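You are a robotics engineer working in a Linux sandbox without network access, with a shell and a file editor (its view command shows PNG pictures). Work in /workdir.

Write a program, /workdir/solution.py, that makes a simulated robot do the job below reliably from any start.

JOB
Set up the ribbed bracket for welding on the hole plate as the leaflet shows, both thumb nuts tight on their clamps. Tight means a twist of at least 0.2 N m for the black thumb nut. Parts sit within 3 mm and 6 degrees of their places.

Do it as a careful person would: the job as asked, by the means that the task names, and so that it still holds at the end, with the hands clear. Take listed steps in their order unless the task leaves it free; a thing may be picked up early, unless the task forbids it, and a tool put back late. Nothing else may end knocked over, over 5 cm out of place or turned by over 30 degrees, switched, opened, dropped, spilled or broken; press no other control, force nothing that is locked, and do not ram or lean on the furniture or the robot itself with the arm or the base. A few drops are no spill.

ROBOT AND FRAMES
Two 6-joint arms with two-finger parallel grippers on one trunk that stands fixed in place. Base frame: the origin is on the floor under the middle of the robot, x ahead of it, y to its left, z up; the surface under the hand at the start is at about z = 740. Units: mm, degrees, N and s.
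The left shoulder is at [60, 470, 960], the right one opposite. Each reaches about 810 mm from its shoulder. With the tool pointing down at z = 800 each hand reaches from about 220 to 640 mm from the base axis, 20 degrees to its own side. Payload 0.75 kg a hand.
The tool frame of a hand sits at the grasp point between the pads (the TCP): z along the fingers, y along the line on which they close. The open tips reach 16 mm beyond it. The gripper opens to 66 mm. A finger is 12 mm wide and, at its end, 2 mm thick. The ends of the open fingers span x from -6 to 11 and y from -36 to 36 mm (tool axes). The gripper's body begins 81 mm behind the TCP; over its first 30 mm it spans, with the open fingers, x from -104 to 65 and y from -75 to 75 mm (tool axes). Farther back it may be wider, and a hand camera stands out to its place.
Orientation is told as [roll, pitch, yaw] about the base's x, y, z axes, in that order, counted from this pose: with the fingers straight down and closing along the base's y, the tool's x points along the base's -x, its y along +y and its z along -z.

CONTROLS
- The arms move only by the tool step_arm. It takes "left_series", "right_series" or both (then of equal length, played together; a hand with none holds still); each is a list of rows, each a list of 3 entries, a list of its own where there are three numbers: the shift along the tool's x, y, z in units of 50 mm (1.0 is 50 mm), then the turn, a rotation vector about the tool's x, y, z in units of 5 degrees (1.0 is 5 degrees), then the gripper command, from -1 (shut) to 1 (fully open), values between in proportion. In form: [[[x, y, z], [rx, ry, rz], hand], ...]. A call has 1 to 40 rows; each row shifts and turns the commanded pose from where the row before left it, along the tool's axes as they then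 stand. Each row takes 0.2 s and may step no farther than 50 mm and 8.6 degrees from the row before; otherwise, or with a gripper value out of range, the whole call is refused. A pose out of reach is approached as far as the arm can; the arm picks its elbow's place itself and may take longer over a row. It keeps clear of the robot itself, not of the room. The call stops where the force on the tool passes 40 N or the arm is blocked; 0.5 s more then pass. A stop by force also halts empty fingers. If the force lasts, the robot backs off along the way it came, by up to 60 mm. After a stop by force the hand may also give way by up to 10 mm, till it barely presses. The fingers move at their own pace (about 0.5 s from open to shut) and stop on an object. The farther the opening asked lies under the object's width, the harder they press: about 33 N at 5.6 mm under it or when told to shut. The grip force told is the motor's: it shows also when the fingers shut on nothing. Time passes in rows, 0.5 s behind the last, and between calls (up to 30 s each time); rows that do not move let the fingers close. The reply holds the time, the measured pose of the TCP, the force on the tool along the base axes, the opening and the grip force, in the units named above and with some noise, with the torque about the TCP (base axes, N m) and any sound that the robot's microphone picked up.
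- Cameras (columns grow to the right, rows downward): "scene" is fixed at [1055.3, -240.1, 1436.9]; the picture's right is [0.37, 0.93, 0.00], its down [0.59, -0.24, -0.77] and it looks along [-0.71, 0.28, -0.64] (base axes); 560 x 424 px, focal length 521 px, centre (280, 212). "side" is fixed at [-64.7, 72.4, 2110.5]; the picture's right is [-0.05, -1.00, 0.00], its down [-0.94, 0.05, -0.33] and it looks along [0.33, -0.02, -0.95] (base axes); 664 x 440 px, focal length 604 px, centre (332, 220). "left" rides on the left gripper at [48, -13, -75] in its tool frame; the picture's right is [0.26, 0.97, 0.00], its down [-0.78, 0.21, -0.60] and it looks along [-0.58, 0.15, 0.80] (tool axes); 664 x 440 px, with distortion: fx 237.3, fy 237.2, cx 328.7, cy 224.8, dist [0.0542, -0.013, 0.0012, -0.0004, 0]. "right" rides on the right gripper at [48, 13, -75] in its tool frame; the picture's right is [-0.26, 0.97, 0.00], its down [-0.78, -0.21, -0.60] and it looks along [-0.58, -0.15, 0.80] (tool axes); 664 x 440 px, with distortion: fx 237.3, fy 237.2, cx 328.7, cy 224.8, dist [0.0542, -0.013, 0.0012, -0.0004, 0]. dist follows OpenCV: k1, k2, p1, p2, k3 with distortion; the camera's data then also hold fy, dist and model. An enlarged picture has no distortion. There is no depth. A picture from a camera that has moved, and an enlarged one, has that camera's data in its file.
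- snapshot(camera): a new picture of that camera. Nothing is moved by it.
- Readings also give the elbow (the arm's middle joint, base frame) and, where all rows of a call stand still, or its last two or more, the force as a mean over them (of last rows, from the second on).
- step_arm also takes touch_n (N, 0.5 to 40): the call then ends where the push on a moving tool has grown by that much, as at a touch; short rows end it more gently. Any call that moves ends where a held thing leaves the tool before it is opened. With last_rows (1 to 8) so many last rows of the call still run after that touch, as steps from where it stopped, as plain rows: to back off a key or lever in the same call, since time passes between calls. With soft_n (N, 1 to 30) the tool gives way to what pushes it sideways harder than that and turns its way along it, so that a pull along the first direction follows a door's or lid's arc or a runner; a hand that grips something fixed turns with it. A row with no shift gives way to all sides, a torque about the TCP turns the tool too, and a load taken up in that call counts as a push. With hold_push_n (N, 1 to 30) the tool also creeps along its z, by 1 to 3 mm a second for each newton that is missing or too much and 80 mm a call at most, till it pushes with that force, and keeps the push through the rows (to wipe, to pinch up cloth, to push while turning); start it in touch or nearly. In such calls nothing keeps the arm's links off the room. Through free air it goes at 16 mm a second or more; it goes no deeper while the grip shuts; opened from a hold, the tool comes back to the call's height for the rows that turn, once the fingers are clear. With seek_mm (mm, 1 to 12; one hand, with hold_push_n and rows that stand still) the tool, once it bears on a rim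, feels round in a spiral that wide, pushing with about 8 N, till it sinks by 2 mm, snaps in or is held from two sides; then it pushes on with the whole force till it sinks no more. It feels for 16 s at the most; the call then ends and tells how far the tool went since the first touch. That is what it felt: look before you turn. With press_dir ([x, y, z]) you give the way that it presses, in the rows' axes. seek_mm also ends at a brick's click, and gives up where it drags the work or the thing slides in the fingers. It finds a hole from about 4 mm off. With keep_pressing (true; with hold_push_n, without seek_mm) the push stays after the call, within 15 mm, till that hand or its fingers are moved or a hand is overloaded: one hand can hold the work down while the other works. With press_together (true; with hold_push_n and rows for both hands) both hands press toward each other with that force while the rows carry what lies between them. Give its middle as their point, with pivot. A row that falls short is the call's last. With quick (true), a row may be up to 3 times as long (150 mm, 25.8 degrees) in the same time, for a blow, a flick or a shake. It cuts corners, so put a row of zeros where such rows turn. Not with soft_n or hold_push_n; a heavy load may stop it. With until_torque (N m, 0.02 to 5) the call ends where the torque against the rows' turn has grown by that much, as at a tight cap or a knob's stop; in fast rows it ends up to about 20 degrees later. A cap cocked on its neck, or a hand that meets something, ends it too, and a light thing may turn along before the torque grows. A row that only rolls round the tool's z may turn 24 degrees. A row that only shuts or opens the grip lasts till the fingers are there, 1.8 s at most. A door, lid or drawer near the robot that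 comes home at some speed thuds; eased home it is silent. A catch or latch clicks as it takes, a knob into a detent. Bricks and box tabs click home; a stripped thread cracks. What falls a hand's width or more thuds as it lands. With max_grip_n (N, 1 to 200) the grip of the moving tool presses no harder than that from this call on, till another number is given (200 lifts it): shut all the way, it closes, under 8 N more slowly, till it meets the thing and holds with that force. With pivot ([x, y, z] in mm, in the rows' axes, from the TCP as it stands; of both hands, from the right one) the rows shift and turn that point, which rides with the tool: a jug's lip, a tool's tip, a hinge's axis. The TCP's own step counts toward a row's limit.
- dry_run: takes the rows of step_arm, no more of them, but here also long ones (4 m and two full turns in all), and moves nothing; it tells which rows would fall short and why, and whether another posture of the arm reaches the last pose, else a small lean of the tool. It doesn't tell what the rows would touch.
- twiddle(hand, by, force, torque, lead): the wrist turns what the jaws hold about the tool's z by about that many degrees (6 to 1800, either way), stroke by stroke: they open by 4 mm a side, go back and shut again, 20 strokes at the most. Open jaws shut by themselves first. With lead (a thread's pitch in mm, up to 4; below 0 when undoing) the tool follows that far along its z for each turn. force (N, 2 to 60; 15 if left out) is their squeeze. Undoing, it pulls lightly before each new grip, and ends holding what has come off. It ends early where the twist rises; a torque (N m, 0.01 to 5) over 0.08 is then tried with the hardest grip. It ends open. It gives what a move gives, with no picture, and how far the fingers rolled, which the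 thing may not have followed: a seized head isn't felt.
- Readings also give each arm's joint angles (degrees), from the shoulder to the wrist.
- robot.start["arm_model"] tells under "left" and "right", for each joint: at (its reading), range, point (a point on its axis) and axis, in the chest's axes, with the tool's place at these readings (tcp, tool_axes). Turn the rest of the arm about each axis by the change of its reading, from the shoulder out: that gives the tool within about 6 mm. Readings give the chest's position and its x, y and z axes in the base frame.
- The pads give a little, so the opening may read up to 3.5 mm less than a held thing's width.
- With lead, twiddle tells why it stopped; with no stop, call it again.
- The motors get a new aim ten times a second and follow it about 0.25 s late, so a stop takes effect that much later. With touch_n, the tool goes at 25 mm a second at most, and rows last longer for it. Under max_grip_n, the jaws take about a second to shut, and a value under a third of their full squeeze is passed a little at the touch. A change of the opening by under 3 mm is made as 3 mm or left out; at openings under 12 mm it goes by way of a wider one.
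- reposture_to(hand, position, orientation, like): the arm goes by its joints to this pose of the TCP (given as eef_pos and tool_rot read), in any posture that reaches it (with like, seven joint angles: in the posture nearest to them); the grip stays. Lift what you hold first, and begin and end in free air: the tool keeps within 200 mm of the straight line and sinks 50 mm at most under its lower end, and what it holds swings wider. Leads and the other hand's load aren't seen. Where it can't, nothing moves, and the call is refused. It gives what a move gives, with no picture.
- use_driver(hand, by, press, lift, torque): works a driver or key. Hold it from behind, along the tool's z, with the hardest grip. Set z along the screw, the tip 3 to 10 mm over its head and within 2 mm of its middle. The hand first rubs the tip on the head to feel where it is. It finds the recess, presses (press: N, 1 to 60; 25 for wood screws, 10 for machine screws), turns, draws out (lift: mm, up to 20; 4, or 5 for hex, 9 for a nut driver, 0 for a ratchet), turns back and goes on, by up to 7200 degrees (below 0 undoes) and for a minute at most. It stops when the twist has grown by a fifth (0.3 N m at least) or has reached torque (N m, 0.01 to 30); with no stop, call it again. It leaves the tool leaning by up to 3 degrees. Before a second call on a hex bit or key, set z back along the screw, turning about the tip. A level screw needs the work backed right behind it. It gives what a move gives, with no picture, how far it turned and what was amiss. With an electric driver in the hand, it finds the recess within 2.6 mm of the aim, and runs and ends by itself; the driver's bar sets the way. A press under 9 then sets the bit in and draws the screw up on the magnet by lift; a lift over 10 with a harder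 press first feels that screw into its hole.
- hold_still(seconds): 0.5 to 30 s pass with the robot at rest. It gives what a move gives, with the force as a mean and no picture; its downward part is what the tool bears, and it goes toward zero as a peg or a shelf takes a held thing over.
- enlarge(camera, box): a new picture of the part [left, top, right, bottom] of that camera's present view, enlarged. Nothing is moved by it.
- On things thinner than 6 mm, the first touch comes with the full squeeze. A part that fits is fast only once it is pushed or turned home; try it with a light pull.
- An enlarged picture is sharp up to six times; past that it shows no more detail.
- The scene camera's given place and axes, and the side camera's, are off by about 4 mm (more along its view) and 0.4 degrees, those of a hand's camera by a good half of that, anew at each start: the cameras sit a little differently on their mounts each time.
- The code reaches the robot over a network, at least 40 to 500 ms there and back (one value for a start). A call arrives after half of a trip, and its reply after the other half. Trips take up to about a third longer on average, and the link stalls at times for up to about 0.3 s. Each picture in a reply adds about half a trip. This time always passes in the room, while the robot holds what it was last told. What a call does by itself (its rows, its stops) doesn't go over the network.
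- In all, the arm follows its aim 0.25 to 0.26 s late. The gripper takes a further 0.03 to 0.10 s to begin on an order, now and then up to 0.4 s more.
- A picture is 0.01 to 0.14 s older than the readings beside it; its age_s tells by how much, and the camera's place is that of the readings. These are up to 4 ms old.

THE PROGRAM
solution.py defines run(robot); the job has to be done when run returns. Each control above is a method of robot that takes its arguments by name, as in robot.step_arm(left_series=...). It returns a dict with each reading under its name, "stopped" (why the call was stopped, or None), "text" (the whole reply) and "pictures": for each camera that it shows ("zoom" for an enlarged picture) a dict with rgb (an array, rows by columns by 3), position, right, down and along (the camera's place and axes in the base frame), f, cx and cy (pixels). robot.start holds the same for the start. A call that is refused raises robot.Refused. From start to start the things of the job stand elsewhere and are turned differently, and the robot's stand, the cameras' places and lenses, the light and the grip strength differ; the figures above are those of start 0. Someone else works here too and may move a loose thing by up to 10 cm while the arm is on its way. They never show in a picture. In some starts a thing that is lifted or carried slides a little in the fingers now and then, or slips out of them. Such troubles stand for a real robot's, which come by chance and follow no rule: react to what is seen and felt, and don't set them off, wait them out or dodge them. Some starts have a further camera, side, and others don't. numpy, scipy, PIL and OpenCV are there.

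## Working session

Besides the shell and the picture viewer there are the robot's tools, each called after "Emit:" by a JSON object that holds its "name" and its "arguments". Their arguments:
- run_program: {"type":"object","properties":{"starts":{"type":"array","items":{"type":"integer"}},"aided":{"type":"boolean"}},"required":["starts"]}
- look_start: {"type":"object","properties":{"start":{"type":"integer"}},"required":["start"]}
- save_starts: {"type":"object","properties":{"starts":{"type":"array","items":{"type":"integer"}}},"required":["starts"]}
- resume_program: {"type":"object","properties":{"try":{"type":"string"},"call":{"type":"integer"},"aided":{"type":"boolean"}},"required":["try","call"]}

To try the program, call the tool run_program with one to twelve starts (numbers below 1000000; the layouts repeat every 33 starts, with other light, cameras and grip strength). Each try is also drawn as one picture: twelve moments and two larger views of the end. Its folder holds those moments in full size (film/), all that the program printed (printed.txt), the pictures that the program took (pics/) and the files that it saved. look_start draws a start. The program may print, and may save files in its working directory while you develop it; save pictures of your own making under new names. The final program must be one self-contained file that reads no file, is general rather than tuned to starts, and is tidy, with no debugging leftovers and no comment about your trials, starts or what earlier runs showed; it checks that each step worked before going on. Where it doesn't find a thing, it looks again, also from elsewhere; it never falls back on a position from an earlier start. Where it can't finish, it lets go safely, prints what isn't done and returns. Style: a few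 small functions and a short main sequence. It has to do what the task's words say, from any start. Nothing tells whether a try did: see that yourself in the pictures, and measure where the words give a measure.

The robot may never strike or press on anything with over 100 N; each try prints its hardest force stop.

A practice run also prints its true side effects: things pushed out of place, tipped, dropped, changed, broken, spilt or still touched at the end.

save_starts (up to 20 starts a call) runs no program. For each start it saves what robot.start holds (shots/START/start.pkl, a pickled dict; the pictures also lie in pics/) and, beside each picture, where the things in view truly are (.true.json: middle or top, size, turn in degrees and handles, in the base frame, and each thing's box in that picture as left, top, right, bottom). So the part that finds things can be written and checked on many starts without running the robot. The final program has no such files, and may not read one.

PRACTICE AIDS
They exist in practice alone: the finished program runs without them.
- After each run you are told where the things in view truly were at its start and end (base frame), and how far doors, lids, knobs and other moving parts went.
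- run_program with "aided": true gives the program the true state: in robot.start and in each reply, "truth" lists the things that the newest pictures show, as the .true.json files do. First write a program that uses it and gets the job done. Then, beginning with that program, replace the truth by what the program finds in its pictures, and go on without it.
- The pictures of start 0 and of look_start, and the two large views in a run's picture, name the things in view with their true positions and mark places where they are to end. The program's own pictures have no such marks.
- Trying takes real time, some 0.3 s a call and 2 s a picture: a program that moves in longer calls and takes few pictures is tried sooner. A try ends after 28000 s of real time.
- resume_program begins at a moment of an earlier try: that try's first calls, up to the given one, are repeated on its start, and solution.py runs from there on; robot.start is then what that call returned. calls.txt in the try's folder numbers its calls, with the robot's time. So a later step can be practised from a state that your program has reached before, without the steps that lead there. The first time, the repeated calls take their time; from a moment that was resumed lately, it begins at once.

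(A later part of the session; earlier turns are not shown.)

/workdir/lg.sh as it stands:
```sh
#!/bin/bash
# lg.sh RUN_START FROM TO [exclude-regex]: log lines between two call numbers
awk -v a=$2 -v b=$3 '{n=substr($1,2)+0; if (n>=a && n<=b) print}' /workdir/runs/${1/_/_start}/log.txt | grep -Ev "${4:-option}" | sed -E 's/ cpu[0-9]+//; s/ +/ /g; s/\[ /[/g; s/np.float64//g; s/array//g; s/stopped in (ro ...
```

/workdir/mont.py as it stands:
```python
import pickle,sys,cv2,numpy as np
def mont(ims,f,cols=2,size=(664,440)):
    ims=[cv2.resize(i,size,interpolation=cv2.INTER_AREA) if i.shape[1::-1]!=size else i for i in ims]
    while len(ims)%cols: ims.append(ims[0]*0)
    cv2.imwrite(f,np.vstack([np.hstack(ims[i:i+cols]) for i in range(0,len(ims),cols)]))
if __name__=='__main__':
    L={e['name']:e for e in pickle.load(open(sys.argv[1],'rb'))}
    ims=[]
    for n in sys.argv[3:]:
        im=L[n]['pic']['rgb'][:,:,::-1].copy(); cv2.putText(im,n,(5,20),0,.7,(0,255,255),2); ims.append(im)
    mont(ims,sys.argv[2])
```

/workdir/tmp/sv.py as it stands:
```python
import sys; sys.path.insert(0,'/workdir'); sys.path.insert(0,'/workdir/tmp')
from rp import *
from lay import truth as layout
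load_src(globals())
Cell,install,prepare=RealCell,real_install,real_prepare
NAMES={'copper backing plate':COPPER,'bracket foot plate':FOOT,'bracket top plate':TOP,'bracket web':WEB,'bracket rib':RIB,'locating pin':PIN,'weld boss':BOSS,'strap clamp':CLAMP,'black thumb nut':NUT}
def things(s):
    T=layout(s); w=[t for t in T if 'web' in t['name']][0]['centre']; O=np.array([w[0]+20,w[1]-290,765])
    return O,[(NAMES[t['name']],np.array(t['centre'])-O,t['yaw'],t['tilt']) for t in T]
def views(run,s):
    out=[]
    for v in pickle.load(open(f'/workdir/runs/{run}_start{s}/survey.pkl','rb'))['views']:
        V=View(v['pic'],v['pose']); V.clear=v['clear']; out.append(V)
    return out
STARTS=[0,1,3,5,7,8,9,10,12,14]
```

```bash
cd /workdir; grep 'option strap\|found' runs/025_start14/log.txt | cut -c1-900 | head -70; W=200 ./lg.sh 025_14 238 280 'option|settle'; cat ov.py; cat rp.py; cat tmp/f1.py
```

```text
[60 t124 cpu31] option strap clamp 0.65 [-216.42 -245.12  -14.21] [ 0.14 -0.22  0.97]
[60 t124 cpu31] option strap clamp 0.64 [-216.75 -245.26  -15.06] [ 0.2  -0.16  0.97]
[60 t124 cpu31] option strap clamp 0.64 [-216.62 -245.58  -14.75] [ 0.17 -0.12  0.98]
[60 t124 cpu31] option strap clamp 0.54 [-216.85 -245.15  -12.46] [-0.14  0.1  -0.99]
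[60 t124 cpu31] option strap clamp 0.53 [-216.43 -245.3   -11.87] [-0.06  0.12 -0.99]
[60 t124 cpu31] option strap clamp 0.39 [  24.17 -358.02  -19.11] [ 0.    0.99 -0.11]
[60 t124 cpu31] option strap clamp 0.38 [  69.66 -268.94  -12.83] [-0.01  0.98  0.18]
[60 t124 cpu31] option strap clamp 0.38 [  23.31 -354.9   -20.18] [ 0.01 -1.    0.08]
[60 t124 cpu31] option strap clamp 0.36 [  25.67 -269.83    0.93] [0.01 1.   0.03]
[60 t124 cpu31] option strap clamp 0.34 [  24.69 -266.18   -2.41] [-0.   -1.   -0.03]
[60 t124 cpu31] option strap clamp 0.33 [  31.63 -266.68    0.16] [-0.   -1.   -0.03]
[60 t124 cpu31] option strap clamp 0.30 [  67.75 -356.92  -23.36] [-0.    1.   -0.03]
[60 t124 cpu58] option strap clamp 0.63 [-156.59  133.86   -2.06] [-0.99  0.   -0.12]
[60 t124 cpu58] option strap clamp 0.55 [-215.57 -245.89  -11.46] [-0.06  0.16 -0.99]
[60 t124 cpu58] option strap clamp 0.40 [  67.71 -265.43   -5.13] [ 0.   -0.99 -0.17]
[60 t124 cpu58] option strap clamp 0.40 [  24.74 -357.86  -17.91] [ 0.    0.99 -0.1 ]
[60 t124 cpu58] option strap clamp 0.38 [  23.36 -355.    -20.78] [ 0.   -1.    0.09]
[60 t124 cpu58] option strap clamp 0.38 [  23.76 -353.45  -11.77] [ 0.   -0.99 -0.12]
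[60 t124 cpu58] option strap clamp 0.34 [  25.43 -268.89   -0.53] [0.01 1.   0.05]
[60 t124 cpu58] option strap clamp 0.28 [   9.77 -356.5    15.76] [-0.01 -1.    0.04]
[60 t124 cpu58] found [('locating pin', [-96.0, 45.0, 1.0]), ('locating pin', [-139.0, 370.0, 1.0]), ('copper plate', [-105.0, -310.0, -14.0]), ('foot plate', [-31.0, -308.0, -14.0]), ('strap clamp', [-157.0, 134.0, -2.0]), ('strap clamp', [-216.0, -245.0, -14.0]), ('thumb nut', [-149.0, -164.0, -16.0]), ('thumb nut', [115.0, 186.0, -16.0]), ('web', [-20.0, 290.0, 9.0]), ('rib', [58.0, 224.0, 6.0]), ('rib', [58.0, 268.0, 6.0]), ('rib', [58.0, 312.0, 5.0]), ('rib', [58.0, 356.0, 6.0]), ('top plate', [123.0, -239.0, -15.0]), ('weld boss', [61.0, -188.0, -15.0]), ('weld boss', [17.0, 170.0, -14.0])]
[259 t498 cpu81] option strap clamp 0.51 [-169.89   38.83  -12.87] [ 0.    0.96 -0.29]
[259 t498 cpu81] option strap clamp 0.38 [-154.55  134.27  -19.83] [-1.    0.01 -0.03]
[259 t498 cpu81] option strap clamp 0.38 [-155.33  124.2     5.2 ] [-1.   -0.01 -0.05]
[259 t498 cpu81] option strap clamp 0.33 [-154.41  148.13    6.54] [-1.    0.01 -0.01]
[259 t498 cpu81] option strap clamp 0.33 [-154.04  147.88   -4.3 ] [-1.   -0.    0.02]
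[259 t498 cpu81] option strap clamp 0.32 [-155.51  123.55   -3.12] [-1.    0.01 -0.04]
[259 t498 cpu81] option strap clamp 0.29 [-153.99  152.06   -5.24] [-1.   -0.    0.02]
[259 t498 cpu81] option strap clamp 0.27 [-157.65  136.45   -9.08] [-0.96 -0.02 -0.28]
[259 t498 cpu81] option strap clamp 0.27 [-156.74  222.46  -26.53] [ 1.   -0.01  0.05]
[259 t498 cpu81] option strap clamp 0.11 [  0.21 121.54  10.01] [0.01 0.01 1.  ]
[269 t522 cpu86] option strap clamp 0.40 [-143.72   39.13   -8.94] [-0.    1.    0.03]
[269 t522 cpu86] option strap clamp 0.35 [-169.23   34.42  -15.75] [-0.02  1.    0.  ]
[269 t522 cpu86] option strap clamp 0.34 [-132.82   38.33   -7.69] [-0.    1.   -0.03]
[269 t522 cpu86] option strap clamp 0.33 [-169.31   36.08  -22.57] [-0.01  0.96 -0.28]
[269 t522 cpu86] option strap clamp 0.33 [-154.03  136.5    -5.54] [-1.   -0.01  0.03]
[269 t522 cpu86] option strap clamp 0.32 [-159.36   39.46   11.85] [-0.01  1.   -0.02]
[269 t522 cpu86] option strap clamp 0.31 [-169.57   35.62   -7.23] [0.15 0.04 0.99]
[269 t522 cpu86] option strap clamp 0.31 [-129.6    38.82  -10.33] [ 0.06 -1.    0.02]
[269 t522 cpu86] option strap clamp 0.26 [-123.3    39.32    9.33] [-0.    1.   -0.03]
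[269 t522 cpu86] option strap clamp 0.07 [ -2.92 118.14  11.56] [-0. -0.  1.]
[269 t522 cpu90] option strap clamp 0.38 [-132.87   38.59   -7.11] [-0.    1.   -0.02]
[269 t522 cpu90] option strap clamp 0.37 [-169.18   38.45  -10.44] [-0.    1.   -0.02]
[269 t522 cpu90] option strap clamp 0.34 [-158.42   39.49   12.13] [-0.01  1.   -0.02]
[269 t522 cpu90] option strap clamp 0.34 [-132.86   38.34   -7.58] [-0.    1.   -0.03]
[269 t522 cpu90] option strap clamp 0.34 [-169.32   36.2   -22.33] [-0.01  0.96 -0.28]
[269 t522 cpu90] option strap clamp 0.29 [-164.97   36.9   -10.14] [-0.36  0.05  0.93]
[269 t522 cpu90] option strap clamp 0.29 [-169.64   36.02   -5.69] [0.15 0.02 0.99]
[269 t522 cpu90] option strap clamp 0.28 [-177.2    38.91   -0.98] [-0.02  1.   -0.04]
[269 t522 cpu90] option strap clamp 0.26 [-125.06   39.53   11.3 ] [-0.01  1.   -0.02]
[269 t522 cpu90] option strap clamp 0.08 [ -2.96 118.07  11.28] [-0.  0.  1.]
[240 t464] close strap clamp #90 score 0.58 n243 [-1.1 7.23 1.61 -1.79 -4.82 -0.24]
[242 t466] close strap clamp #91 score 0.58 n248 [-0.98 0.79 -0.65 -0.99 -3.51 -0.18]
[246 t474] gripped left 0.00 55 [0.46 -1.17 -3.99 -0.09 -0.11 -0.09]
[247 t476] MISHAP the fingers missed the strap clamp <[-141, -87, -18] y68.0 t11> <[0, -115, 11] y-90.0 t0>
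[249 t479] plan strap clamp 18.26 ('left', 'set down', ([8.5, 0. , 15. ]), 55, 5, 10)
[251 t485] close strap clamp #92 score 0.19 n287 [1.68 0.69 -1.14 -0.7 1.71 0.06]
[251 t485] close strap clamp #93 score 0.21 n285 [12.9 -0.16 -0.24 -6.7 1.21 1.59]
[251 t485] MISHAP the strap clamp is not where it was seen <[-141, -87, -18] y68.0 t11> <[0, -115, 11] y-90.0 t0>
[259 t498] plan strap clamp 20.26 ('left', 'set down', ([10., 0., 15.]), 12, 17, 0)
[261 t508] close strap clamp #94 score 0.44 n173 [-1.96 -8.31 3.08 5.18 -1.18 0.56]
[261 t508] close strap clamp #95 score 0.44 n173 [-1.59 -8.85 0.54 5.19 -0.56 0.39]
[261 t508] MISHAP the strap clamp is not where it was seen <[-141, -87, -18] y68.0 t11> <[0, -115, 11] y-90.0 t0>
[269 t522] plan strap clamp 16.02 ('left', 'set down', ([8.5, 0. , 17.5]), 55, 41, 51)
[271 t534] close strap clamp #96 score 0.60 n236 [1.5 1.53 1.89 -6.12 -0.7 -0.04]
[274 t540] gripped left 0.00 55 [0.46 0.5 -0.33 -0.12 -0.05 0.42]
[275 t543] MISHAP the fingers missed the strap clamp <[-141, -87, -18] y68.0 t11> <[0, -115, 11] y-90.0 t0>
[277 t546] plan strap clamp 15.70 ('left', 'set down', ([8.5, 0. , 17.5]), 55, 57, 41)
[279 t554] close strap clamp #97 score 0.29 n268 [2.13 1.92 -5.54 -7.94 1.5 -0.63]
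[279 t554] close strap clamp #98 score 0.14 n271 [4.65 -26.3 14.07 5.65 0.92 -3.23]
[279 t554] MISHAP the strap clamp is not where it was seen <[-141, -87, -18] y68.0 t11> <[0, -115, 11] y-90.0 t0>
[279 t554] SKIPPED a strap clamp could not be fitted: the strap clamp is not where it was seen
"""ov.py RUN n n n ... -> tmp/a.png"""
import sys,cv2,glob
from mont import mont
d=glob.glob('/workdir/runs/'+sys.argv[1].replace('_','_start'))[0]
ns=[]
for a in sys.argv[2:]:
    ns+=list(range(int(a.split('-')[0]),int(a.split('-')[1])+1)) if '-' in a else [int(a)]
ims=[cv2.imread(f'{d}/ov/{n:03d}.jpg') for n in ns]
mont([i for i in ims if i is not None],'/workdir/tmp/a.png',1 if len(ims)==1 else 2 if len(ims)<=4 else 3)
"""Helpers to read a try's records."""
import pickle,glob,cv2,numpy as np,sys
np.set_printoptions(precision=2,suppress=True,linewidth=220)
def rdir(n): return '/workdir/runs/'+n.replace('_','_start')
def replies(n,pics=False):
    out=[]
    with open(rdir(n)+'/replies.pkl','rb') as f:
        while True:
            try: name,args,r=pickle.load(f)
            except Exception: break
            if pics:
                for p in r['pictures'].values(): p['rgb']=cv2.imdecode(p['rgb'],1)
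            out.append((name,args,r))
    return out
def load_src(g,extra=()):
    for f in sorted(glob.glob('/workdir/src/*.py'))+list(extra): exec(compile(open(f).read(),f,'exec'),g)
exec(open('/workdir/tmp/sv.py').read())
import time
run=sys.argv[1]
for s in map(int,sys.argv[2:]):
    O,T=things(s); V=views(run,s); d=pickle.load(open(f'/workdir/runs/{run}_start{s}/survey.pkl','rb'))
    class R: start=pickle.load(open(f'/workdir/shots/{s}/start.pkl','rb'))
    cell=Cell(R); cell.arms[0].base=d['bases'][0]
    print('start',s)
    for kind in (WEB,RIB,FOOT,TOP,COPPER,CLAMP,PIN,NUT,BOSS):
        opts=[]
        def note(w,*a): opts.append(a)
        t=time.process_time(); identify(cell,kind,V,TABLE_AREA,True); st=any(p.kind is kind and p.pose is None for p in cell.parts); identify(cell,kind,V,TABLE_AREA,False); t=time.process_time()-t
        tr=np.array([c for k,c,_,_ in T if k is kind]); out=[]
        for p in cell.parts:
            if p.kind is kind:
                if p.pose is None: out.append('LOST'); continue
                c=apply(p.pose,(kind.shape.corners.min(0)+kind.shape.corners.max(0))/2); e=c-tr[norm(tr-c,axis=1).argmin()]
                sc=[o[1] for o in opts if norm(o[2]-p.middle)<.01][0]
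                out.append(f"{sc:.2f} {e.round(1)} t{angle(p.pose[:3,2],UP):.0f}")
        false=[o[1] for o in opts if norm(tr-o[2],axis=1).min()>15]
        print(f'  {kind.name[:8]:8} {t:.1f}s'+'*'*st,' | '.join(out),'false %.2f'%max(false+[0]))
```

```bash
cd /workdir && ls && wc -l src/*.py && cat src/f_find.py
```

```text
__pycache__
build.py
dev.py
exp
kin.py
lg.sh
mont.py
ov.py
pics
rp.py
runs
shots
solution.py
src
start0
tmp
   213 src/a_geometry.py
   244 src/b_things.py
   213 src/c_vision.py
   317 src/d_arm.py
   213 src/e_cell.py
    88 src/f_find.py
   192 src/g_plan.py
   456 src/h_job.py
   193 src/z_debug.py
  2129 total


# ---------------------------------------------------------------- finding the parts

SURVEY_SPOTS = ((-170, 100), (-170, 340), (-20, 250), (30, 400), (170, 320), (140, 100))


def has_tint(colours, tint):
    red, green, blue = np.moveaxis(np.log(colours + 8), -1, 0)
    warm, yellow = red - green, green - blue
    grey = warm + yellow < 0.2
    return {"brass": yellow - warm > 0.2, "orange": (warm > 0.3) | (green > 5.35) & (yellow > 0.06),
            "steel": grey & (green > 4.0), "black": grey & (green < 5.0)}[tint]


def resting_doubt(kind, pose, sideways):
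    """How far a part that was seen to rest in a pose may be from it."""
    upright = spins_freely(kind, pose) or kind.name in RACK_SLOTS and pose[2, 2] > 0.95
    turns = (0.6, 0.6, 0.01 if spins_freely(kind, pose) else 1.5) if upright else (4, 4, 1.5 * sideways)
    return doubt((sideways, sideways, 1.5 if upright else 1 + kind.shape.radius / 25), turns)


def guesses(view, kind, relief, area, apart):
    """The most likely poses of a kind of part in a view; with apart, only where it stands out by its colour."""
    small = kind.shape.radius < 50
    spots = grid(*area, 3 if small else 6)
    heights = relief.height(spots, 1)
    spots[:, 2] = heights if small else np.maximum(heights - 4, TABLE + 6)
    spots, found = spots[view.sees(spots) & ((heights < TABLE + 12) | (not apart))], []

    def tinted(centres, diameter):
        return has_tint(view.colours(centres[:, None] + np.c_[circle(diameter)[::5], np.zeros(8)]), kind.tint).sum(1)
    for rest in kind.rests:
        middle = apply(rest, kind.shape.middle)
        likely = spots[tinted(spots + middle, 12 if small else 40) >= 5]
        if apart:
            likely = likely[tinted(likely + middle, 2 * kind.shape.radius + 10 if small else 110) <= (3 if small else 6)]
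        yaws = [0] if spins_freely(kind, rest) else np.arange(0, 360, 15) if small else np.arange(0, 180, 7.5)
        found += [(score, pose, view) for score, pose in sweep(view, kind.shape, turn(2, yaws) @ rest, likely, 3 if small else 6)[:4]]
    return found


def stands_out(view, kind, pose):
    """From 0 to 1: how well the part's colour fills its outline, and ends there."""
    inside, middle = apply(pose, thinned(kind.shape.solid, 80)), apply(pose, kind.shape.middle)
    rim = apply(pose, kind.shape.corners)
    rim = rim[cv2.convexHull(view.pixels(rim).astype(np.float32), returnPoints=False)[:, 0]]
    outward = unit(np.cross(np.cross(middle - view.pose[:3, 3], rim - middle), middle - view.pose[:3, 3]))
    filled, spilled = (has_tint(view.colours(p[view.sees(p)]), kind.tint).sum() / max(view.sees(p).sum(), 1) for p in (inside, rim + 4 * outward))
    return min(filled / 0.8, 1) * (1 - 0.6 * spilled)


def judge(views, kind, pose, others):
    """How well the views that show a part confirm it in a pose, and that pose as they see it."""
    middle, body = apply(pose, kind.shape.middle), [(kind.shape, pose)]
    showing = [view for view in views if view.sees(apply(pose, thinned(kind.shape.solid, 80))).mean() > 0.55]
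    fits = [fit(view, body, middle, doubt(2, 0.3), others) for view in showing]
    weights = [min(f.count, 150) for f in fits]
    if sum(weights) < 25:
        return 0, pose
    scores = [f.score * (0.4 + 0.6 * stands_out(view, kind, f.motion @ pose)) for f, view in zip(fits, showing)]
    return np.average(scores, weights=weights), fused(fits).motion @ pose


def ruled_out(cell, kind, pose):
    """Whether a pose is taken by something else, or has been looked at closely in vain."""
    inside, middle = apply(pose, thinned(kind.shape.solid, 200)), apply(pose, kind.shape.middle)
    return (any(norm(middle - spot) < 8 for spot in cell.phantoms.get(kind, []))
            or any((shape.distance(apply(inv(there), inside)) < 0).mean() > 0.15 for shape, there in cell.bodies()))


def identify(cell, kind, views, area, apart, hints=()):
    """Give the lost parts of a kind the poses at which the views show such parts; hints are poses worth a try."""
    lost = sorted((part for part in cell.parts if part.kind is kind and part.pose is None), key=lambda part: part.failures)
    if not lost:
        return
    poses = [*RACK_SLOTS.get(kind.name, []), *hints]
    if not (kind.name in RACK_SLOTS and apart):
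        relief = cell.relief()
        ranked = sorted((guess for view in views for guess in guesses(view, kind, relief, area, apart)), key=lambda guess: -guess[0])
        ranked = [guess for guess in ranked if not ruled_out(cell, kind, guess[1])][:10 + 6 * len(lost)]
        fits = [(fit(view, [(kind.shape, pose)], apply(pose, kind.shape.middle), resting_doubt(kind, pose, 3.5)), pose) for _, pose, view in ranked]
        poses = poses + [f.motion @ pose for f, pose in sorted(fits, key=lambda pair: -pair[0].score)[:4 + 4 * len(lost)] if f.score > 0.35]
    for score, pose in sorted((judge(views, kind, pose, cell.bodies()) for pose in poses), key=lambda option: -option[0]):
        note("option", kind.name, score, apply(pose, kind.shape.middle), pose[:3, 2])  #D
        least = 0.25 if kind.name in RACK_SLOTS and pose[2, 2] > 0.95 else 0.42 if apart else 0.3
        if lost and score > least and not ruled_out(cell, kind, pose):
            lost.pop().pose = pose
```

```bash
cd /workdir && cat src/b_things.py src/c_vision.py
```

```text
# ---------------------------------------------------------------- the gripper (tool axes)

TIP = np.array([3.0, 0.0, 16.0])
OPEN = 66.0
FINGER = [(16, -2, 8, 0, 3), (-15, -13.5, 14.5, 3, 16.5), (-34, -21, 19, 4.8, 22), (-43, -26, 28, 5.7, 24),
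          (-53, -30, 29, 6.5, 25), (-72, -25, 22, 7, 26)]  # sections: z, x from, x to, y from, y to
BODY = [([(-26, -72), (24, -72), (32, -94), (32, -101), (-36, -101), (-36, -94)], 76),
        ([(-40, -100), (-104, -92), (-116, -118), (-74, -139), (-40, -133)], 25),
        ([(20, -86), (46, -75), (57, -69), (66, -84), (52, -93), (20, -93)], 22),
        ([(-36, -101), (20, -101), (38, -135), (38, -200), (-30, -200)], 32)]  # outlines in x and z, half widths
FINGER_BLOCKS = [(np.array([(x, side * y, z) for z, *span in pair for x in span[:2] for y in span[2:]], float), side)
                 for pair in zip(FINGER, FINGER[1:]) for side in (-1, 1)]
BLOCKS = FINGER_BLOCKS + [(np.array([(x, y, z) for x, z in loop for y in (-half, half)], float), 0) for loop, half in BODY]
SKIN = np.vstack([np.c_[points, np.full(len(points), side)] for corners, side in BLOCKS
                  for points in [hull_points(corners, np.interp(corners[:, 2].max(), [-100, -30, 16], [18, 10, 4]))]])
SKIN_ROOM = np.minimum((TIP[2] - SKIN[:, 2]) * 0.06, 6)


def gripper_skin(opening):
    """Points on the gripper at an opening, or at each of an array of openings."""
    return SKIN[:, :3] + np.multiply.outer(opening, np.outer(SKIN[:, 3], [0, 0.5, 0]))


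HULL = gripper_skin(OPEN)[ConvexHull(gripper_skin(OPEN)).vertices]


class Fingertips:
    """The edges of the open fingertips that the hand's own camera sees; it can be fitted like a Shape."""

    def __init__(self):
        lines = [((7.8, 0, 16), (-1.6, 0, 16), 12), ((-1.6, 0, 16), (-21.9, 5.6, -40), 50), ((7.8, 3.1, 16), (14.2, 16.4, -15), 30)]
        rows = []
        for side, (start, end, count) in itertools.product((-1, 1), lines):
            start, end = ((np.array(p) + [0, OPEN / 2, 0]) * [1, side, 1] for p in (start, end))
            rows += [np.r_[start + share * (end - start), unit(end - start), UP, -UP, 1] for share in np.linspace(0.08, 0.92, count)]
        self.edges = np.array(rows)

    def hides(self, pose, points, eye):
        return np.zeros(len(points), bool)


# ---------------------------------------------------------------- the station and the parts

TABLE = -25.0
ACROSS = turn(2, 90)
ON_EDGE = turn(0, 90)
DOWN = turn(1, 180)
STUD_HEIGHT = 28.6

HOLE_PLATE = Shape(Slab([(outline(140, 290, 5), 0, 0)] + [(circle(16.3, x, y), 0, 1.05) for x in (-50, 0, 50)
                                                          for y in range(-125, 126, 50) if x or abs(y) < 100], TABLE, 0),
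                   *(Slab([(circle(8, 0, y), 0, 1.1)], 0, STUD_HEIGHT) for y in (-125, 125)), spacing=2)
RACK_SLOTS = {"web": [shift(-20, 290, -15.5) @ ACROSS], "rib": [shift(58, 290 + y, -20) for y in (-66, -22, 22, 66)]}
FURNITURE = [(25, 290, 150, 200, 5), (-20, 290, 14, 112, 24), *((58, 290 + y, 58, 14, 22) for y in (-66, -22, 22, 66)),
             (-140, 220, 44, 220, 10), (-150, 35.5, 93, 19, 10), (-15, -265, 300, 16, 10), (-15, -355, 300, 16, 10)]  # x, y, sizes
TABLE_AREA = np.array([(-250, -560), (290, 560)])


def plate_shape(length, thickness, hole, hole_at, slotted):
    holes = [(circle(hole, x), 0.75, 0.75) for x in (-hole_at, hole_at)]
    slots = [(outline(20.4, 4.4, 0, x), 0.75, 0.75) for x in (-32, 32) if slotted]
    return Shape(Slab([(outline(length, 56, 5), 0, 0), *holes, *slots], 0, thickness), spacing=1.6)


def sheet_shape(half):
    """An upright sheet, 4 mm thick, from the right half of its outline."""
    half = np.array(half, float)
    return Shape(Slab([(np.vstack([half, half[::-1] * [-1, 1]]), 0.15, 0.15)], -1.95, 1.95, ON_EDGE))


def web_shape():
    tab = [(22, 0), (22, -3.5), (23, -4.5), (41, -4.5), (42, -3.5), (42, 0)]
    slot = [(3.7, 50), (2.3, 48.6), (2.3, 24.7), (-2.3, 24.7), (-2.3, 48.6), (-3.7, 50)]
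    return sheet_shape([*tab, (62, 0), (62, 50), *((48 + x, z) for x, z in slot), *((x, 50 - z) for x, z in tab[::-1]),
                        *((16 + x, z) for x, z in slot)])


class Grasp:
    """A way to hold a part: the tool's pose in the part's frame, the width held and what speaks against it."""

    def __init__(self, point, closing, pitch, depth, width, cost, slack=13):
        self.pose = shift(*point) @ closing @ turn(1, pitch) @ DOWN @ shift(*(depth * UP - TIP))
        self.point, self.width, self.cost = np.array(point, float), width, cost
        self.opening = min(width + slack, OPEN)

    def slipped(self, pose):
        """The same grasp with the tool in another pose on the part."""
        grasp = copy.copy(self)
        grasp.pose = pose
        return grasp


def pinches(point, width, depth=3.0, closing=SAME, cost=0.0, pitches=range(-180, 180, 10)):
    """Grasps that close along the y of the closing axes, leaning about that line by each of the pitches."""
    return [Grasp(point, closing, pitch, depth, width, cost) for pitch in pitches]


def nips(top, width, closing=SAME):
    """Shallow, leaning grasps at a part's top, for where the fingers have no room to get further down."""
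    return [Grasp(top + higher * UP, closing, side * pitch, 4.5, width, 3 + higher, 9)
            for higher in (-2.5, 0, 2) for side in (-1, 1) for pitch in range(25, 56, 5)]


def edge_pinches(point, width, thickness, closing=SAME, cost=0.0):
    """Grasps across a plate from the z side of the closing axes, the fingertips level with its far face or past it."""
    return [Grasp(point, closing, pitch, (thickness / 2 + past - 5 * abs(np.sin(lean))) / np.cos(lean), width, cost + shallow)
            for pitch in range(-55, 56, 5) for lean in [np.radians(pitch)] for past, shallow in ((-0.6, 3), (3, 0.5), (5.5, 0))]


class Kind:
    """What is known of a kind of part.

    turns: its symmetries; rests: the attitudes in which it can lie, the usual one first; entry: the height over its
    place at which it meets its mate; play: the sideways error allowed there; drop: how far it may slide down by itself;
    holes: the middles of the holes in its upper face.
    """

    def __init__(self, name, shape, mass, tint, turns, rests, grasps, entry, play, drop=0.0, holes=()):
        self.name, self.shape, self.mass, self.tint, self.turns = name, shape, mass, tint, np.array(turns)
        self.entry, self.play, self.drop, self.holes = entry, play, drop, np.array(holes, float)
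        self.rests = [shift(*-apply(rest, shape.middle)[:2], -apply(rest, shape.corners)[:, 2].min()) @ rest for rest in rests]
        self.height = apply(self.rests[0], shape.corners)[:, 2].max()
        self.grasps = [grasp for grasp in grasps if self.admits(grasp)]
        self.costs = np.array([grasp.cost for grasp in self.grasps])

    def admits(self, grasp):
        skin = apply(grasp.pose, gripper_skin(grasp.width + 3))
        return (self.shape.distance(skin) > 0.3 + SKIN_ROOM * (SKIN[:, 3] == 0)).all()


def plate_kind(name, length, thickness, hole, hole_at, mass, tint, entry, play, drop):
    grasps = [grasp for x in (0, -7, 7, -14, 14, -24, 24)
              for grasp in edge_pinches((x, 0, thickness / 2), 56, thickness, cost=(x / 12) ** 2)]
    return Kind(name, plate_shape(length, thickness, hole, hole_at, tint == "steel"), mass, tint, HALF_TURNS, [SAME], grasps,
                entry, play, drop, holes=[(x, 0, thickness) for x in (-hole_at, hole_at)])


def sheet_grasps(places, spans):
    """Grasps by the faces at the given places, and by the edges (closing axes, width) for a sheet that lies flat."""
    faces = [grasp for x, z in places for grasp in pinches((x, 0, z), 4, 5, cost=abs(x) / 30, pitches=range(-90, 91, 5))]
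    return faces + [grasp for closing, width in spans for side in (0, 180)
                    for grasp in edge_pinches((0, 0, 25), width, 4, ON_EDGE @ turn(0, side) @ closing, cost=3)[::3]]


def round_grasps(diameter, middle, top):
    return pinches((0, 0, middle), diameter, 3, pitches=range(-180, 180, 5)) + nips(top * UP, diameter)


def clamp_grasps():
    """Grasps across the strap clamp's width, length and thickness."""
    return (pinches((6, 0, 15.5), 24, 3) + pinches((6, 0, 15.5), 24, 3, turn(2, 180)) + nips(np.array([6, 0, 21]), 24)
            + [grasp for closing in (ACROSS, inv(ACROSS)) for z in (15, 17.5) for grasp in pinches((8.5, 0, z), 55, 2, closing, 3)]
            + [grasp for side in (90, -90) for grasp in pinches((10, 0, 15), 12, 3, turn(0, side), cost=3)])


HALF_TURNS = turn(2, [0, 180])
SPINS = turn(2, np.arange(0, 360, 15))
LYING, UPTURNED = turn(1, 90), turn(1, 180)
FLAT = [turn(0, 90)]

PIN = Kind("locating pin", Shape(Slab([(circle(16), 1.5, 1.5)], 0, 52)), 0.08, "brass",
           [*SPINS, *(shift(0, 0, 52) @ UPTURNED @ SPINS)], [SAME, LYING], pinches((0, 0, 40), 16, 4), 25, 1.4, drop=4)
COPPER = plate_kind("copper plate", 200, 4, 16.5, 75, 0.39, "orange", 27, 1.4, 6)
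FOOT = plate_kind("foot plate", 200, 5, 16.5, 75, 0.41, "steel", 23, 1.4, 6)
TOP = plate_kind("top plate", 150, 6, 12.5, 59, 0.37, "steel", 4.5, 0.8, 0)
CLAMP = Kind("strap clamp", Shape(Slab([(outline(55, 24, 3, 8.5), 0, 0), (circle(8.5), 0.6, 0.6)], 9, 21),
                                  Slab([(outline(8.5, 22, 0, -14.5), 0, 0)], 0, 9)), 0.1, "orange",
             [SAME], [turn(1, 11), turn(0, 90), turn(0, -90), UPTURNED, turn(1, -90)],
             clamp_grasps(), STUD_HEIGHT - 9, 1.1, 6, holes=[(0, 0, 21)])
NUT = Kind("thumb nut", Shape(Slab([(circle(27.4), 0, 0), (circle(8.4), 0, 0.5)], 5, 16),
                              Slab([(circle(18), 0, 0), (circle(8.4), 0.5, 0)], 0, 5)), 0.04, "black",
           SPINS, [SAME, UPTURNED, LYING], round_grasps(27.4, 11, 16), STUD_HEIGHT - 21, 0.8, holes=[(0, 0, 16)])
WEB = Kind("web", web_shape(), 0.19, "steel", HALF_TURNS, FLAT,
           sheet_grasps([(0, 35), (-30, 37), (30, 37)], [(SAME, 50)]), 4.5, 0.8)
RIB = Kind("rib", sheet_shape([(2.3, 25.3), (2.3, 1.4), (3.7, 0), (27, 0), (27, 50)]), 0.08, "steel", HALF_TURNS,
           FLAT, sheet_grasps([(0, 39), (-13, 39), (13, 39)], [(SAME, 50), (ACROSS, 54), (inv(ACROSS), 54)]), 50, 1.0)
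BOSS = Kind("weld boss", Shape(Slab([(circle(22), 0, 0.8), (circle(8), 0, 0.6)], 0, 14),
                               Slab([(circle(12), 1.2, 0), (circle(8), 0.3, 0)], -6, 0)), 0.04, "steel",
            SPINS, [SAME, LYING, UPTURNED], round_grasps(22, 8, 14), 6, 1.0, holes=[(0, 0, 14)])

LEAFLET = [(PIN, [shift(0, y, TABLE) for y in (-75, 75)]),
           (COPPER, [ACROSS]),
           (FOOT, [shift(0, 0, 4) @ ACROSS]),
           (CLAMP, [shift(0, -125, 0) @ ACROSS, shift(0, 125, 0) @ inv(ACROSS)]),
           (NUT, [shift(0, y, 21) for y in (-125, 125)]),
           (WEB, [shift(0, 0, 9) @ ACROSS]),
           (RIB, [shift(0, y, 9) for y in (-48, -16, 16, 48)]),
           (TOP, [shift(0, 0, 59) @ ACROSS]),
           (BOSS, [shift(0, y, 65) for y in (-59, 59)])]


class Part:
    """One part: its pose (None while it is lost), the pose that it was lost from, and the place that it is fitted in."""

    def __init__(self, kind):
        self.kind, self.failures, self.tight = kind, 0, False
        self.pose = self.last_pose = self.place = None

    def lose(self):
        self.pose, self.last_pose = None, self.pose

    @property
    def body(self):
        return self.kind.shape, self.pose

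    @property
    def middle(self):
        return apply(self.pose, self.kind.shape.middle)


def spins_freely(kind, pose):
    return len(kind.turns) > 2 and abs(pose[2, 2]) > 0.95


def nearest_twin(kind, place, pose):
    """Of the poses that count as the place, the one nearest to the given pose."""
    twin = min(place @ kind.turns, key=lambda twin: norm(gap(twin, pose)[3:]))
    return twin @ turn(2, gap(SAME, inv(twin) @ pose)[5]) if spins_freely(kind, twin) else twin


def misfit(kind, pose, place):
    """How far a part's corners are from where they are in the place: sideways, and in height."""
    offsets = abs(apply(pose, kind.shape.corners) - apply(nearest_twin(kind, place, pose), kind.shape.corners))
    return norm(offsets[:, :2], axis=1).max(), offsets[:, 2].max()


def sits(part, place):
    return max(misfit(part.kind, part.pose, place)) < 2.5


def engaged(part, place):
    """Whether a part is on or in its mate, so that it only has to be pushed or screwed further down."""
    sideways, upward = (np.inf, np.inf) if place is None else misfit(part.kind, part.pose, place)
    return sideways < 4 and upward < part.kind.entry + (3 if part.kind is NUT else -6)


class Mishap(Exception):
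    """A step did not go as planned."""


class Halt(Mishap):
    """The robot has stopped a move."""


# ---------------------------------------------------------------- pictures and model fitting

BINS = 8
RANDOM = np.random.default_rng(1)


class View:
    """An undistorted picture, where it was taken from, and which of it the robot's blocks (sets of corners) hide."""

    def __init__(self, picture, pose, blocks=()):
        self.rgb, self.pose = picture["rgb"], pose
        self.f, self.centre = picture["f"], np.array([picture["cx"], picture["cy"]]) - 0.5
        self.image = cv2.GaussianBlur(np.log(self.rgb.astype(np.float32) + 30), (0, 0), 0.9)
        self.clear = np.zeros(self.rgb.shape[:2], np.uint8)
        self.clear[3:-3, 3:-3] = 1
        for corners in blocks:
            if apply(inv(pose), corners)[:, 2].min() < 5:
                continue
            hull = cv2.convexHull(self.pixels(corners).astype(np.int32))
            cv2.fillConvexPoly(self.clear, hull, 0)
            cv2.polylines(self.clear, [hull], True, 0, 2 + int(self.f / 80))
        self.maps = {}

    def pixels(self, points):
        local = apply(inv(self.pose), points)
        return local[..., :2] / np.maximum(local[..., 2:], 1.0) * self.f + self.centre

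    def index(self, pixels):
        rows, cols = self.clear.shape
        return (pixels[..., 1] + 0.5).clip(0, rows - 1).astype(int), (pixels[..., 0] + 0.5).clip(0, cols - 1).astype(int)

    def sees(self, points):
        return self.clear[self.index(self.pixels(points))] > 0

    def colours(self, points):
        return np.exp(self.image[self.index(self.pixels(points))]) - 29

    def scale(self, point):
        """Pixels to the mm."""
        return self.f / norm(point - self.pose[:3, 3])

    def edge_map(self, slack):
        """For each direction, how clear an edge lies within slack pixels: 0 to 255."""
        if 0 not in self.maps:
            dx, dy = cv2.Sobel(self.image, -1, 1, 0) / 8, cv2.Sobel(self.image, -1, 0, 1) / 8
            xx, xy, yy = (cv2.GaussianBlur((a * b).mean(2), (0, 0), 0.8) for a, b in ((dx, dx), (dx, dy), (dy, dy)))
            power = np.sqrt(np.hypot(xx - yy, 2 * xy))
            sharp = np.maximum(power - cv2.GaussianBlur(power, (0, 0), 2.5) - 0.4 * np.median(power), 0)
            twice = np.arctan2(2 * xy, xx - yy)
            clarity = 255 * sharp / (sharp + 0.006) * self.clear
            self.maps[0] = [(clarity * np.maximum(np.cos(twice - 2 * np.pi * k / BINS), 0) ** 2).astype(np.uint8) for k in range(BINS)]
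        if slack not in self.maps:
            disc = cv2.getStructuringElement(cv2.MORPH_ELLIPSE, (2 * slack - 1,) * 2)
            self.maps[slack] = np.stack([cv2.GaussianBlur(cv2.dilate(m, disc), (0, 0), 0.6 * slack) for m in self.maps[0]])
        return self.maps[slack]

    def nearest_edges(self, pixels, normals, reach):
        """Offset along the normal to the nearest edge, and that edge's strength from 0 to 1."""
        steps = np.arange(-reach - 4, reach + 4.1, 0.5)
        lines = pixels[:, None] + steps[:, None] * normals[:, None]
        across = normals[:, None, ::-1] * [1, -1]
        profile = sum(cv2.remap(self.image, (lines + k * across).astype(np.float32), None, cv2.INTER_LINEAR,
                                borderMode=cv2.BORDER_REPLICATE) for k in (-1.5, 0, 1.5)) / 3
        slope = np.sqrt(((profile[:, 2:] - profile[:, :-2]) ** 2).mean(2))
        left, mid, right = slope[:, 6:-8], slope[:, 7:-7], slope[:, 8:-6]
        sharp = np.maximum(mid - np.minimum(slope[:, 1:-13], slope[:, 13:-1]) - 0.002, 0)
        strength = sharp / (sharp + 0.008) * ((mid >= left) & (mid > right))
        offsets = steps[8:-8] + 0.25 * (left - right) / np.minimum(left - 2 * mid + right, -1e-9)
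        best = np.argmax(strength * np.exp(-(steps[8:-8] / reach) ** 2), axis=1)
        rows = np.arange(len(pixels))
        return offsets[rows, best].clip(-reach, reach), strength[rows, best]


def visible_edges(view, bodies, others=(), most=1200):
    """Points, pixels and picture normals of those edges of the bodies (shape, pose) that the view should show."""
    eye, found = view.pose[:3, 3], []
    for shape, pose in bodies:
        edges, local_eye = shape.edges, apply(inv(pose), eye)
        sight = local_eye - edges[:, :3]
        first, second = (sight * edges[:, 6:9]).sum(1) > 0, (sight * edges[:, 9:12]).sum(1) > 0
        edges = edges[np.where(edges[:, 12] > 0, first | second, first ^ second)]
        lifted = edges[:, :3] + 0.3 * unit(edges[:, 6:9] + edges[:, 9:12])
        found.append(np.c_[apply(pose, edges[:, :3]), edges[:, 3:6] @ pose[:3, :3].T, apply(pose, lifted)])
    found = np.vstack(found)
    pixels = view.pixels(found[:, :3])
    along = view.pixels(found[:, :3] + found[:, 3:6]) - pixels
    length = norm(along, axis=1)
    keep = np.flatnonzero((view.clear[view.index(pixels)] > 0) & (RANDOM.random(len(found)) < length / min(1.5, np.median(length))))
    keep = thinned(keep, 2 * most)
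    for shape, pose in [*bodies, *others]:
        keep = keep[~shape.hides(pose, found[keep, 6:], eye)]
    keep = thinned(keep, most)
    return found[keep, :3], pixels[keep], unit(along[keep])[:, ::-1] * [1, -1]


def thinned(items, most):
    return items[np.linspace(0, len(items) - 1, min(most, len(items))).astype(int)]


def direction_bins(normals):
    return np.round(np.arctan2(normals[..., 1], normals[..., 0]) / np.pi * BINS).astype(int) % BINS


def pixel_rates(view, points, about, spread):
    """How the points' pixels move with each column of spread, a step (shift, rotation vector) of one sigma."""
    moves = spread[:3].T + np.cross(np.radians(spread[3:].T), (points - about)[:, None])
    return (view.pixels(points[:, None] + 0.01 * moves) - view.pixels(points)[:, None]) / 0.01


def search_steps(view, pixels, normals, rates):
    """The few steps, in sigmas, that lay the most edge samples on edges: a coarse-to-fine random search."""
    size, bins = rates.shape[1], direction_bins(normals)
    flat = rates.transpose(1, 0, 2).reshape(size, -1).astype(np.float32)
    metric = flat @ flat.T / len(pixels)
    width = np.sqrt(np.trace(metric))
    steps = np.vstack([np.zeros(size), RANDOM.normal(size=(int(np.clip(6 * width ** 2, 200, 2500)), size)) * 1.2])
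    for slack in [s for s in (13, 8, 5, 3, 2, 1) if s <= max(2.0, width / 2.5)]:
        for _ in range(2):
            spots = pixels.astype(np.float32) + (steps.astype(np.float32) @ flat).reshape(len(steps), -1, 2)
            scores = view.edge_map(slack)[(bins, *view.index(spots))].mean(1) / 255 - 0.004 * (steps ** 2).sum(1)
            best = distinct(steps[np.argsort(-scores)[:250]], metric, slack, 8)
            jitter = np.linalg.cholesky(inv(metric * size / slack ** 2 + 2 * np.eye(size)))
            steps = np.vstack([best, *(b + RANDOM.normal(size=(70, size)) @ jitter.T for b in best)])
    return best[:3]


def distinct(steps, metric, apart, count):
    kept = []
    while len(steps) and len(kept) < count:
        kept.append(steps[0])
        away = steps - steps[0]
        steps = steps[((away @ metric) * away).sum(1) > apart ** 2]
    return np.array(kept)


class Fit:
    """A step in sigmas of a spread, the weight (inverse covariance) that backs it, and the share of edges confirmed."""

    def __init__(self, about, spread, step=np.zeros(6), weight=np.eye(6), score=0.0, count=0):
        self.about, self.spread, self.step, self.weight, self.score, self.count = about, spread, step, weight, score, count
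        self.motion = motion(spread @ step, about)


def settle_fit(view, bodies, others, about, spread, step):
    """Least squares on the nearest edges, from the given step in sigmas."""
    for reach in (3.0, 2.0):
        moved = motion(spread @ step, about)
        points, _, normals = visible_edges(view, [(shape, moved @ pose) for shape, pose in bodies], others)
        if len(points) < 12:
            return Fit(about, spread)
        points = apply(inv(moved), points)
        for _ in range(3):
            now = apply(motion(spread @ step, about), points)
            offsets, strength = view.nearest_edges(view.pixels(now), normals, reach)
            rates = (pixel_rates(view, now, about + spread[:3] @ step, spread) * normals[:, None]).sum(2)
            trust = strength / (1 + (offsets / (0.35 * reach)) ** 2) ** 2 * min(1, 300 / len(points))
            weight = (rates.T * trust) @ rates + np.eye(6)
            step = step + np.linalg.solve(weight, (rates.T * trust) @ offsets - step)
    return Fit(about, spread, step, weight, np.mean(strength * np.exp(-offsets ** 2)) - 0.002 * step @ step, len(points))


def fit(view, bodies, about, spread, others=()):
    """Move the bodies as one, within the doubt given as spread about a point, till their edges lie on the picture's."""
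    points, pixels, normals = visible_edges(view, bodies, others, most=200)
    if len(points) < 12:
        return Fit(about, spread)
    steps = search_steps(view, pixels, normals, pixel_rates(view, points, about, spread))
    return max((settle_fit(view, bodies, others, about, spread, step) for step in steps), key=lambda f: f.score)


def fused(fits):
    """What fits of the same thing in different views tell together."""
    weight = sum(f.weight - np.eye(6) for f in fits) + np.eye(6)
    step = np.linalg.solve(weight, sum(f.weight @ f.step for f in fits))
    return Fit(fits[0].about, fits[0].spread, step, weight, np.mean([f.score for f in fits]), sum(f.count for f in fits))


def sweep(view, shape, attitudes, spots, cell):
    """Lay the shape in each attitude on each of the spots, a cell apart; the best (score, pose) of each neighbourhood."""
    tiles = spots[:, :2] // (30 + shape.radius) @ [1000, 1]
    found = []
    for tile in np.unique(tiles):
        near = spots[tiles == tile]
        centre = near.mean(0)
        edge_map = view.edge_map(min((2, 3, 5, 8, 13), key=lambda s: abs(s - 0.7 * cell * view.scale(centre))))
        options = []
        for attitude in attitudes:
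            points, _, normals = visible_edges(view, [(shape, shift(*centre) @ attitude)], most=80)
            if len(points) >= 12:
                bins, index = direction_bins(normals), view.index(view.pixels(points + (near - centre)[:, None]))
                scores = (edge_map[(bins, *index)] - 0.4 * edge_map[(bins - BINS // 2, *index)]).mean(1) / 255
                options.append((scores.max(), shift(*near[scores.argmax()]) @ attitude))
        found += sorted(options, key=lambda option: -option[0])[:2]
    return sorted(found, key=lambda option: -option[0])


def grid(low, high, cell, z=0.0):
    x, y = np.meshgrid(*(np.arange(a, b, cell) for a, b in zip(low, high)))
    return np.c_[x.ravel(), y.ravel(), np.full(x.size, z)]


def camera_pose(picture):
    return frame(Rotation.from_matrix(np.c_[picture["right"], picture["down"], picture["along"]]).as_matrix(), picture["position"])


def picture_of(robot, camera, pose, points):
    """An enlarged picture that takes in the points, from the camera that stands at the pose."""
    lens, local = robot.start["pictures"][camera], apply(inv(pose), points)
    size = np.array(lens["rgb"].shape[1::-1])
    pixels = (local[:, :2] / np.maximum(local[:, 2:], 1.0) * lens["f"] * 1.02 + [lens["cx"], lens["cy"]]).clip(0, size)
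    half = size / 2 * np.clip(((np.ptp(pixels, axis=0) + 16) / size).max(), 1 / 6, 1)
    centre = np.clip((pixels.min(0) + pixels.max(0)) / 2, half, size - half)
    return robot.enlarge(camera=camera, box=[round(v) for v in (*(centre - half), *(centre + half))])["pictures"]["zoom"]
```

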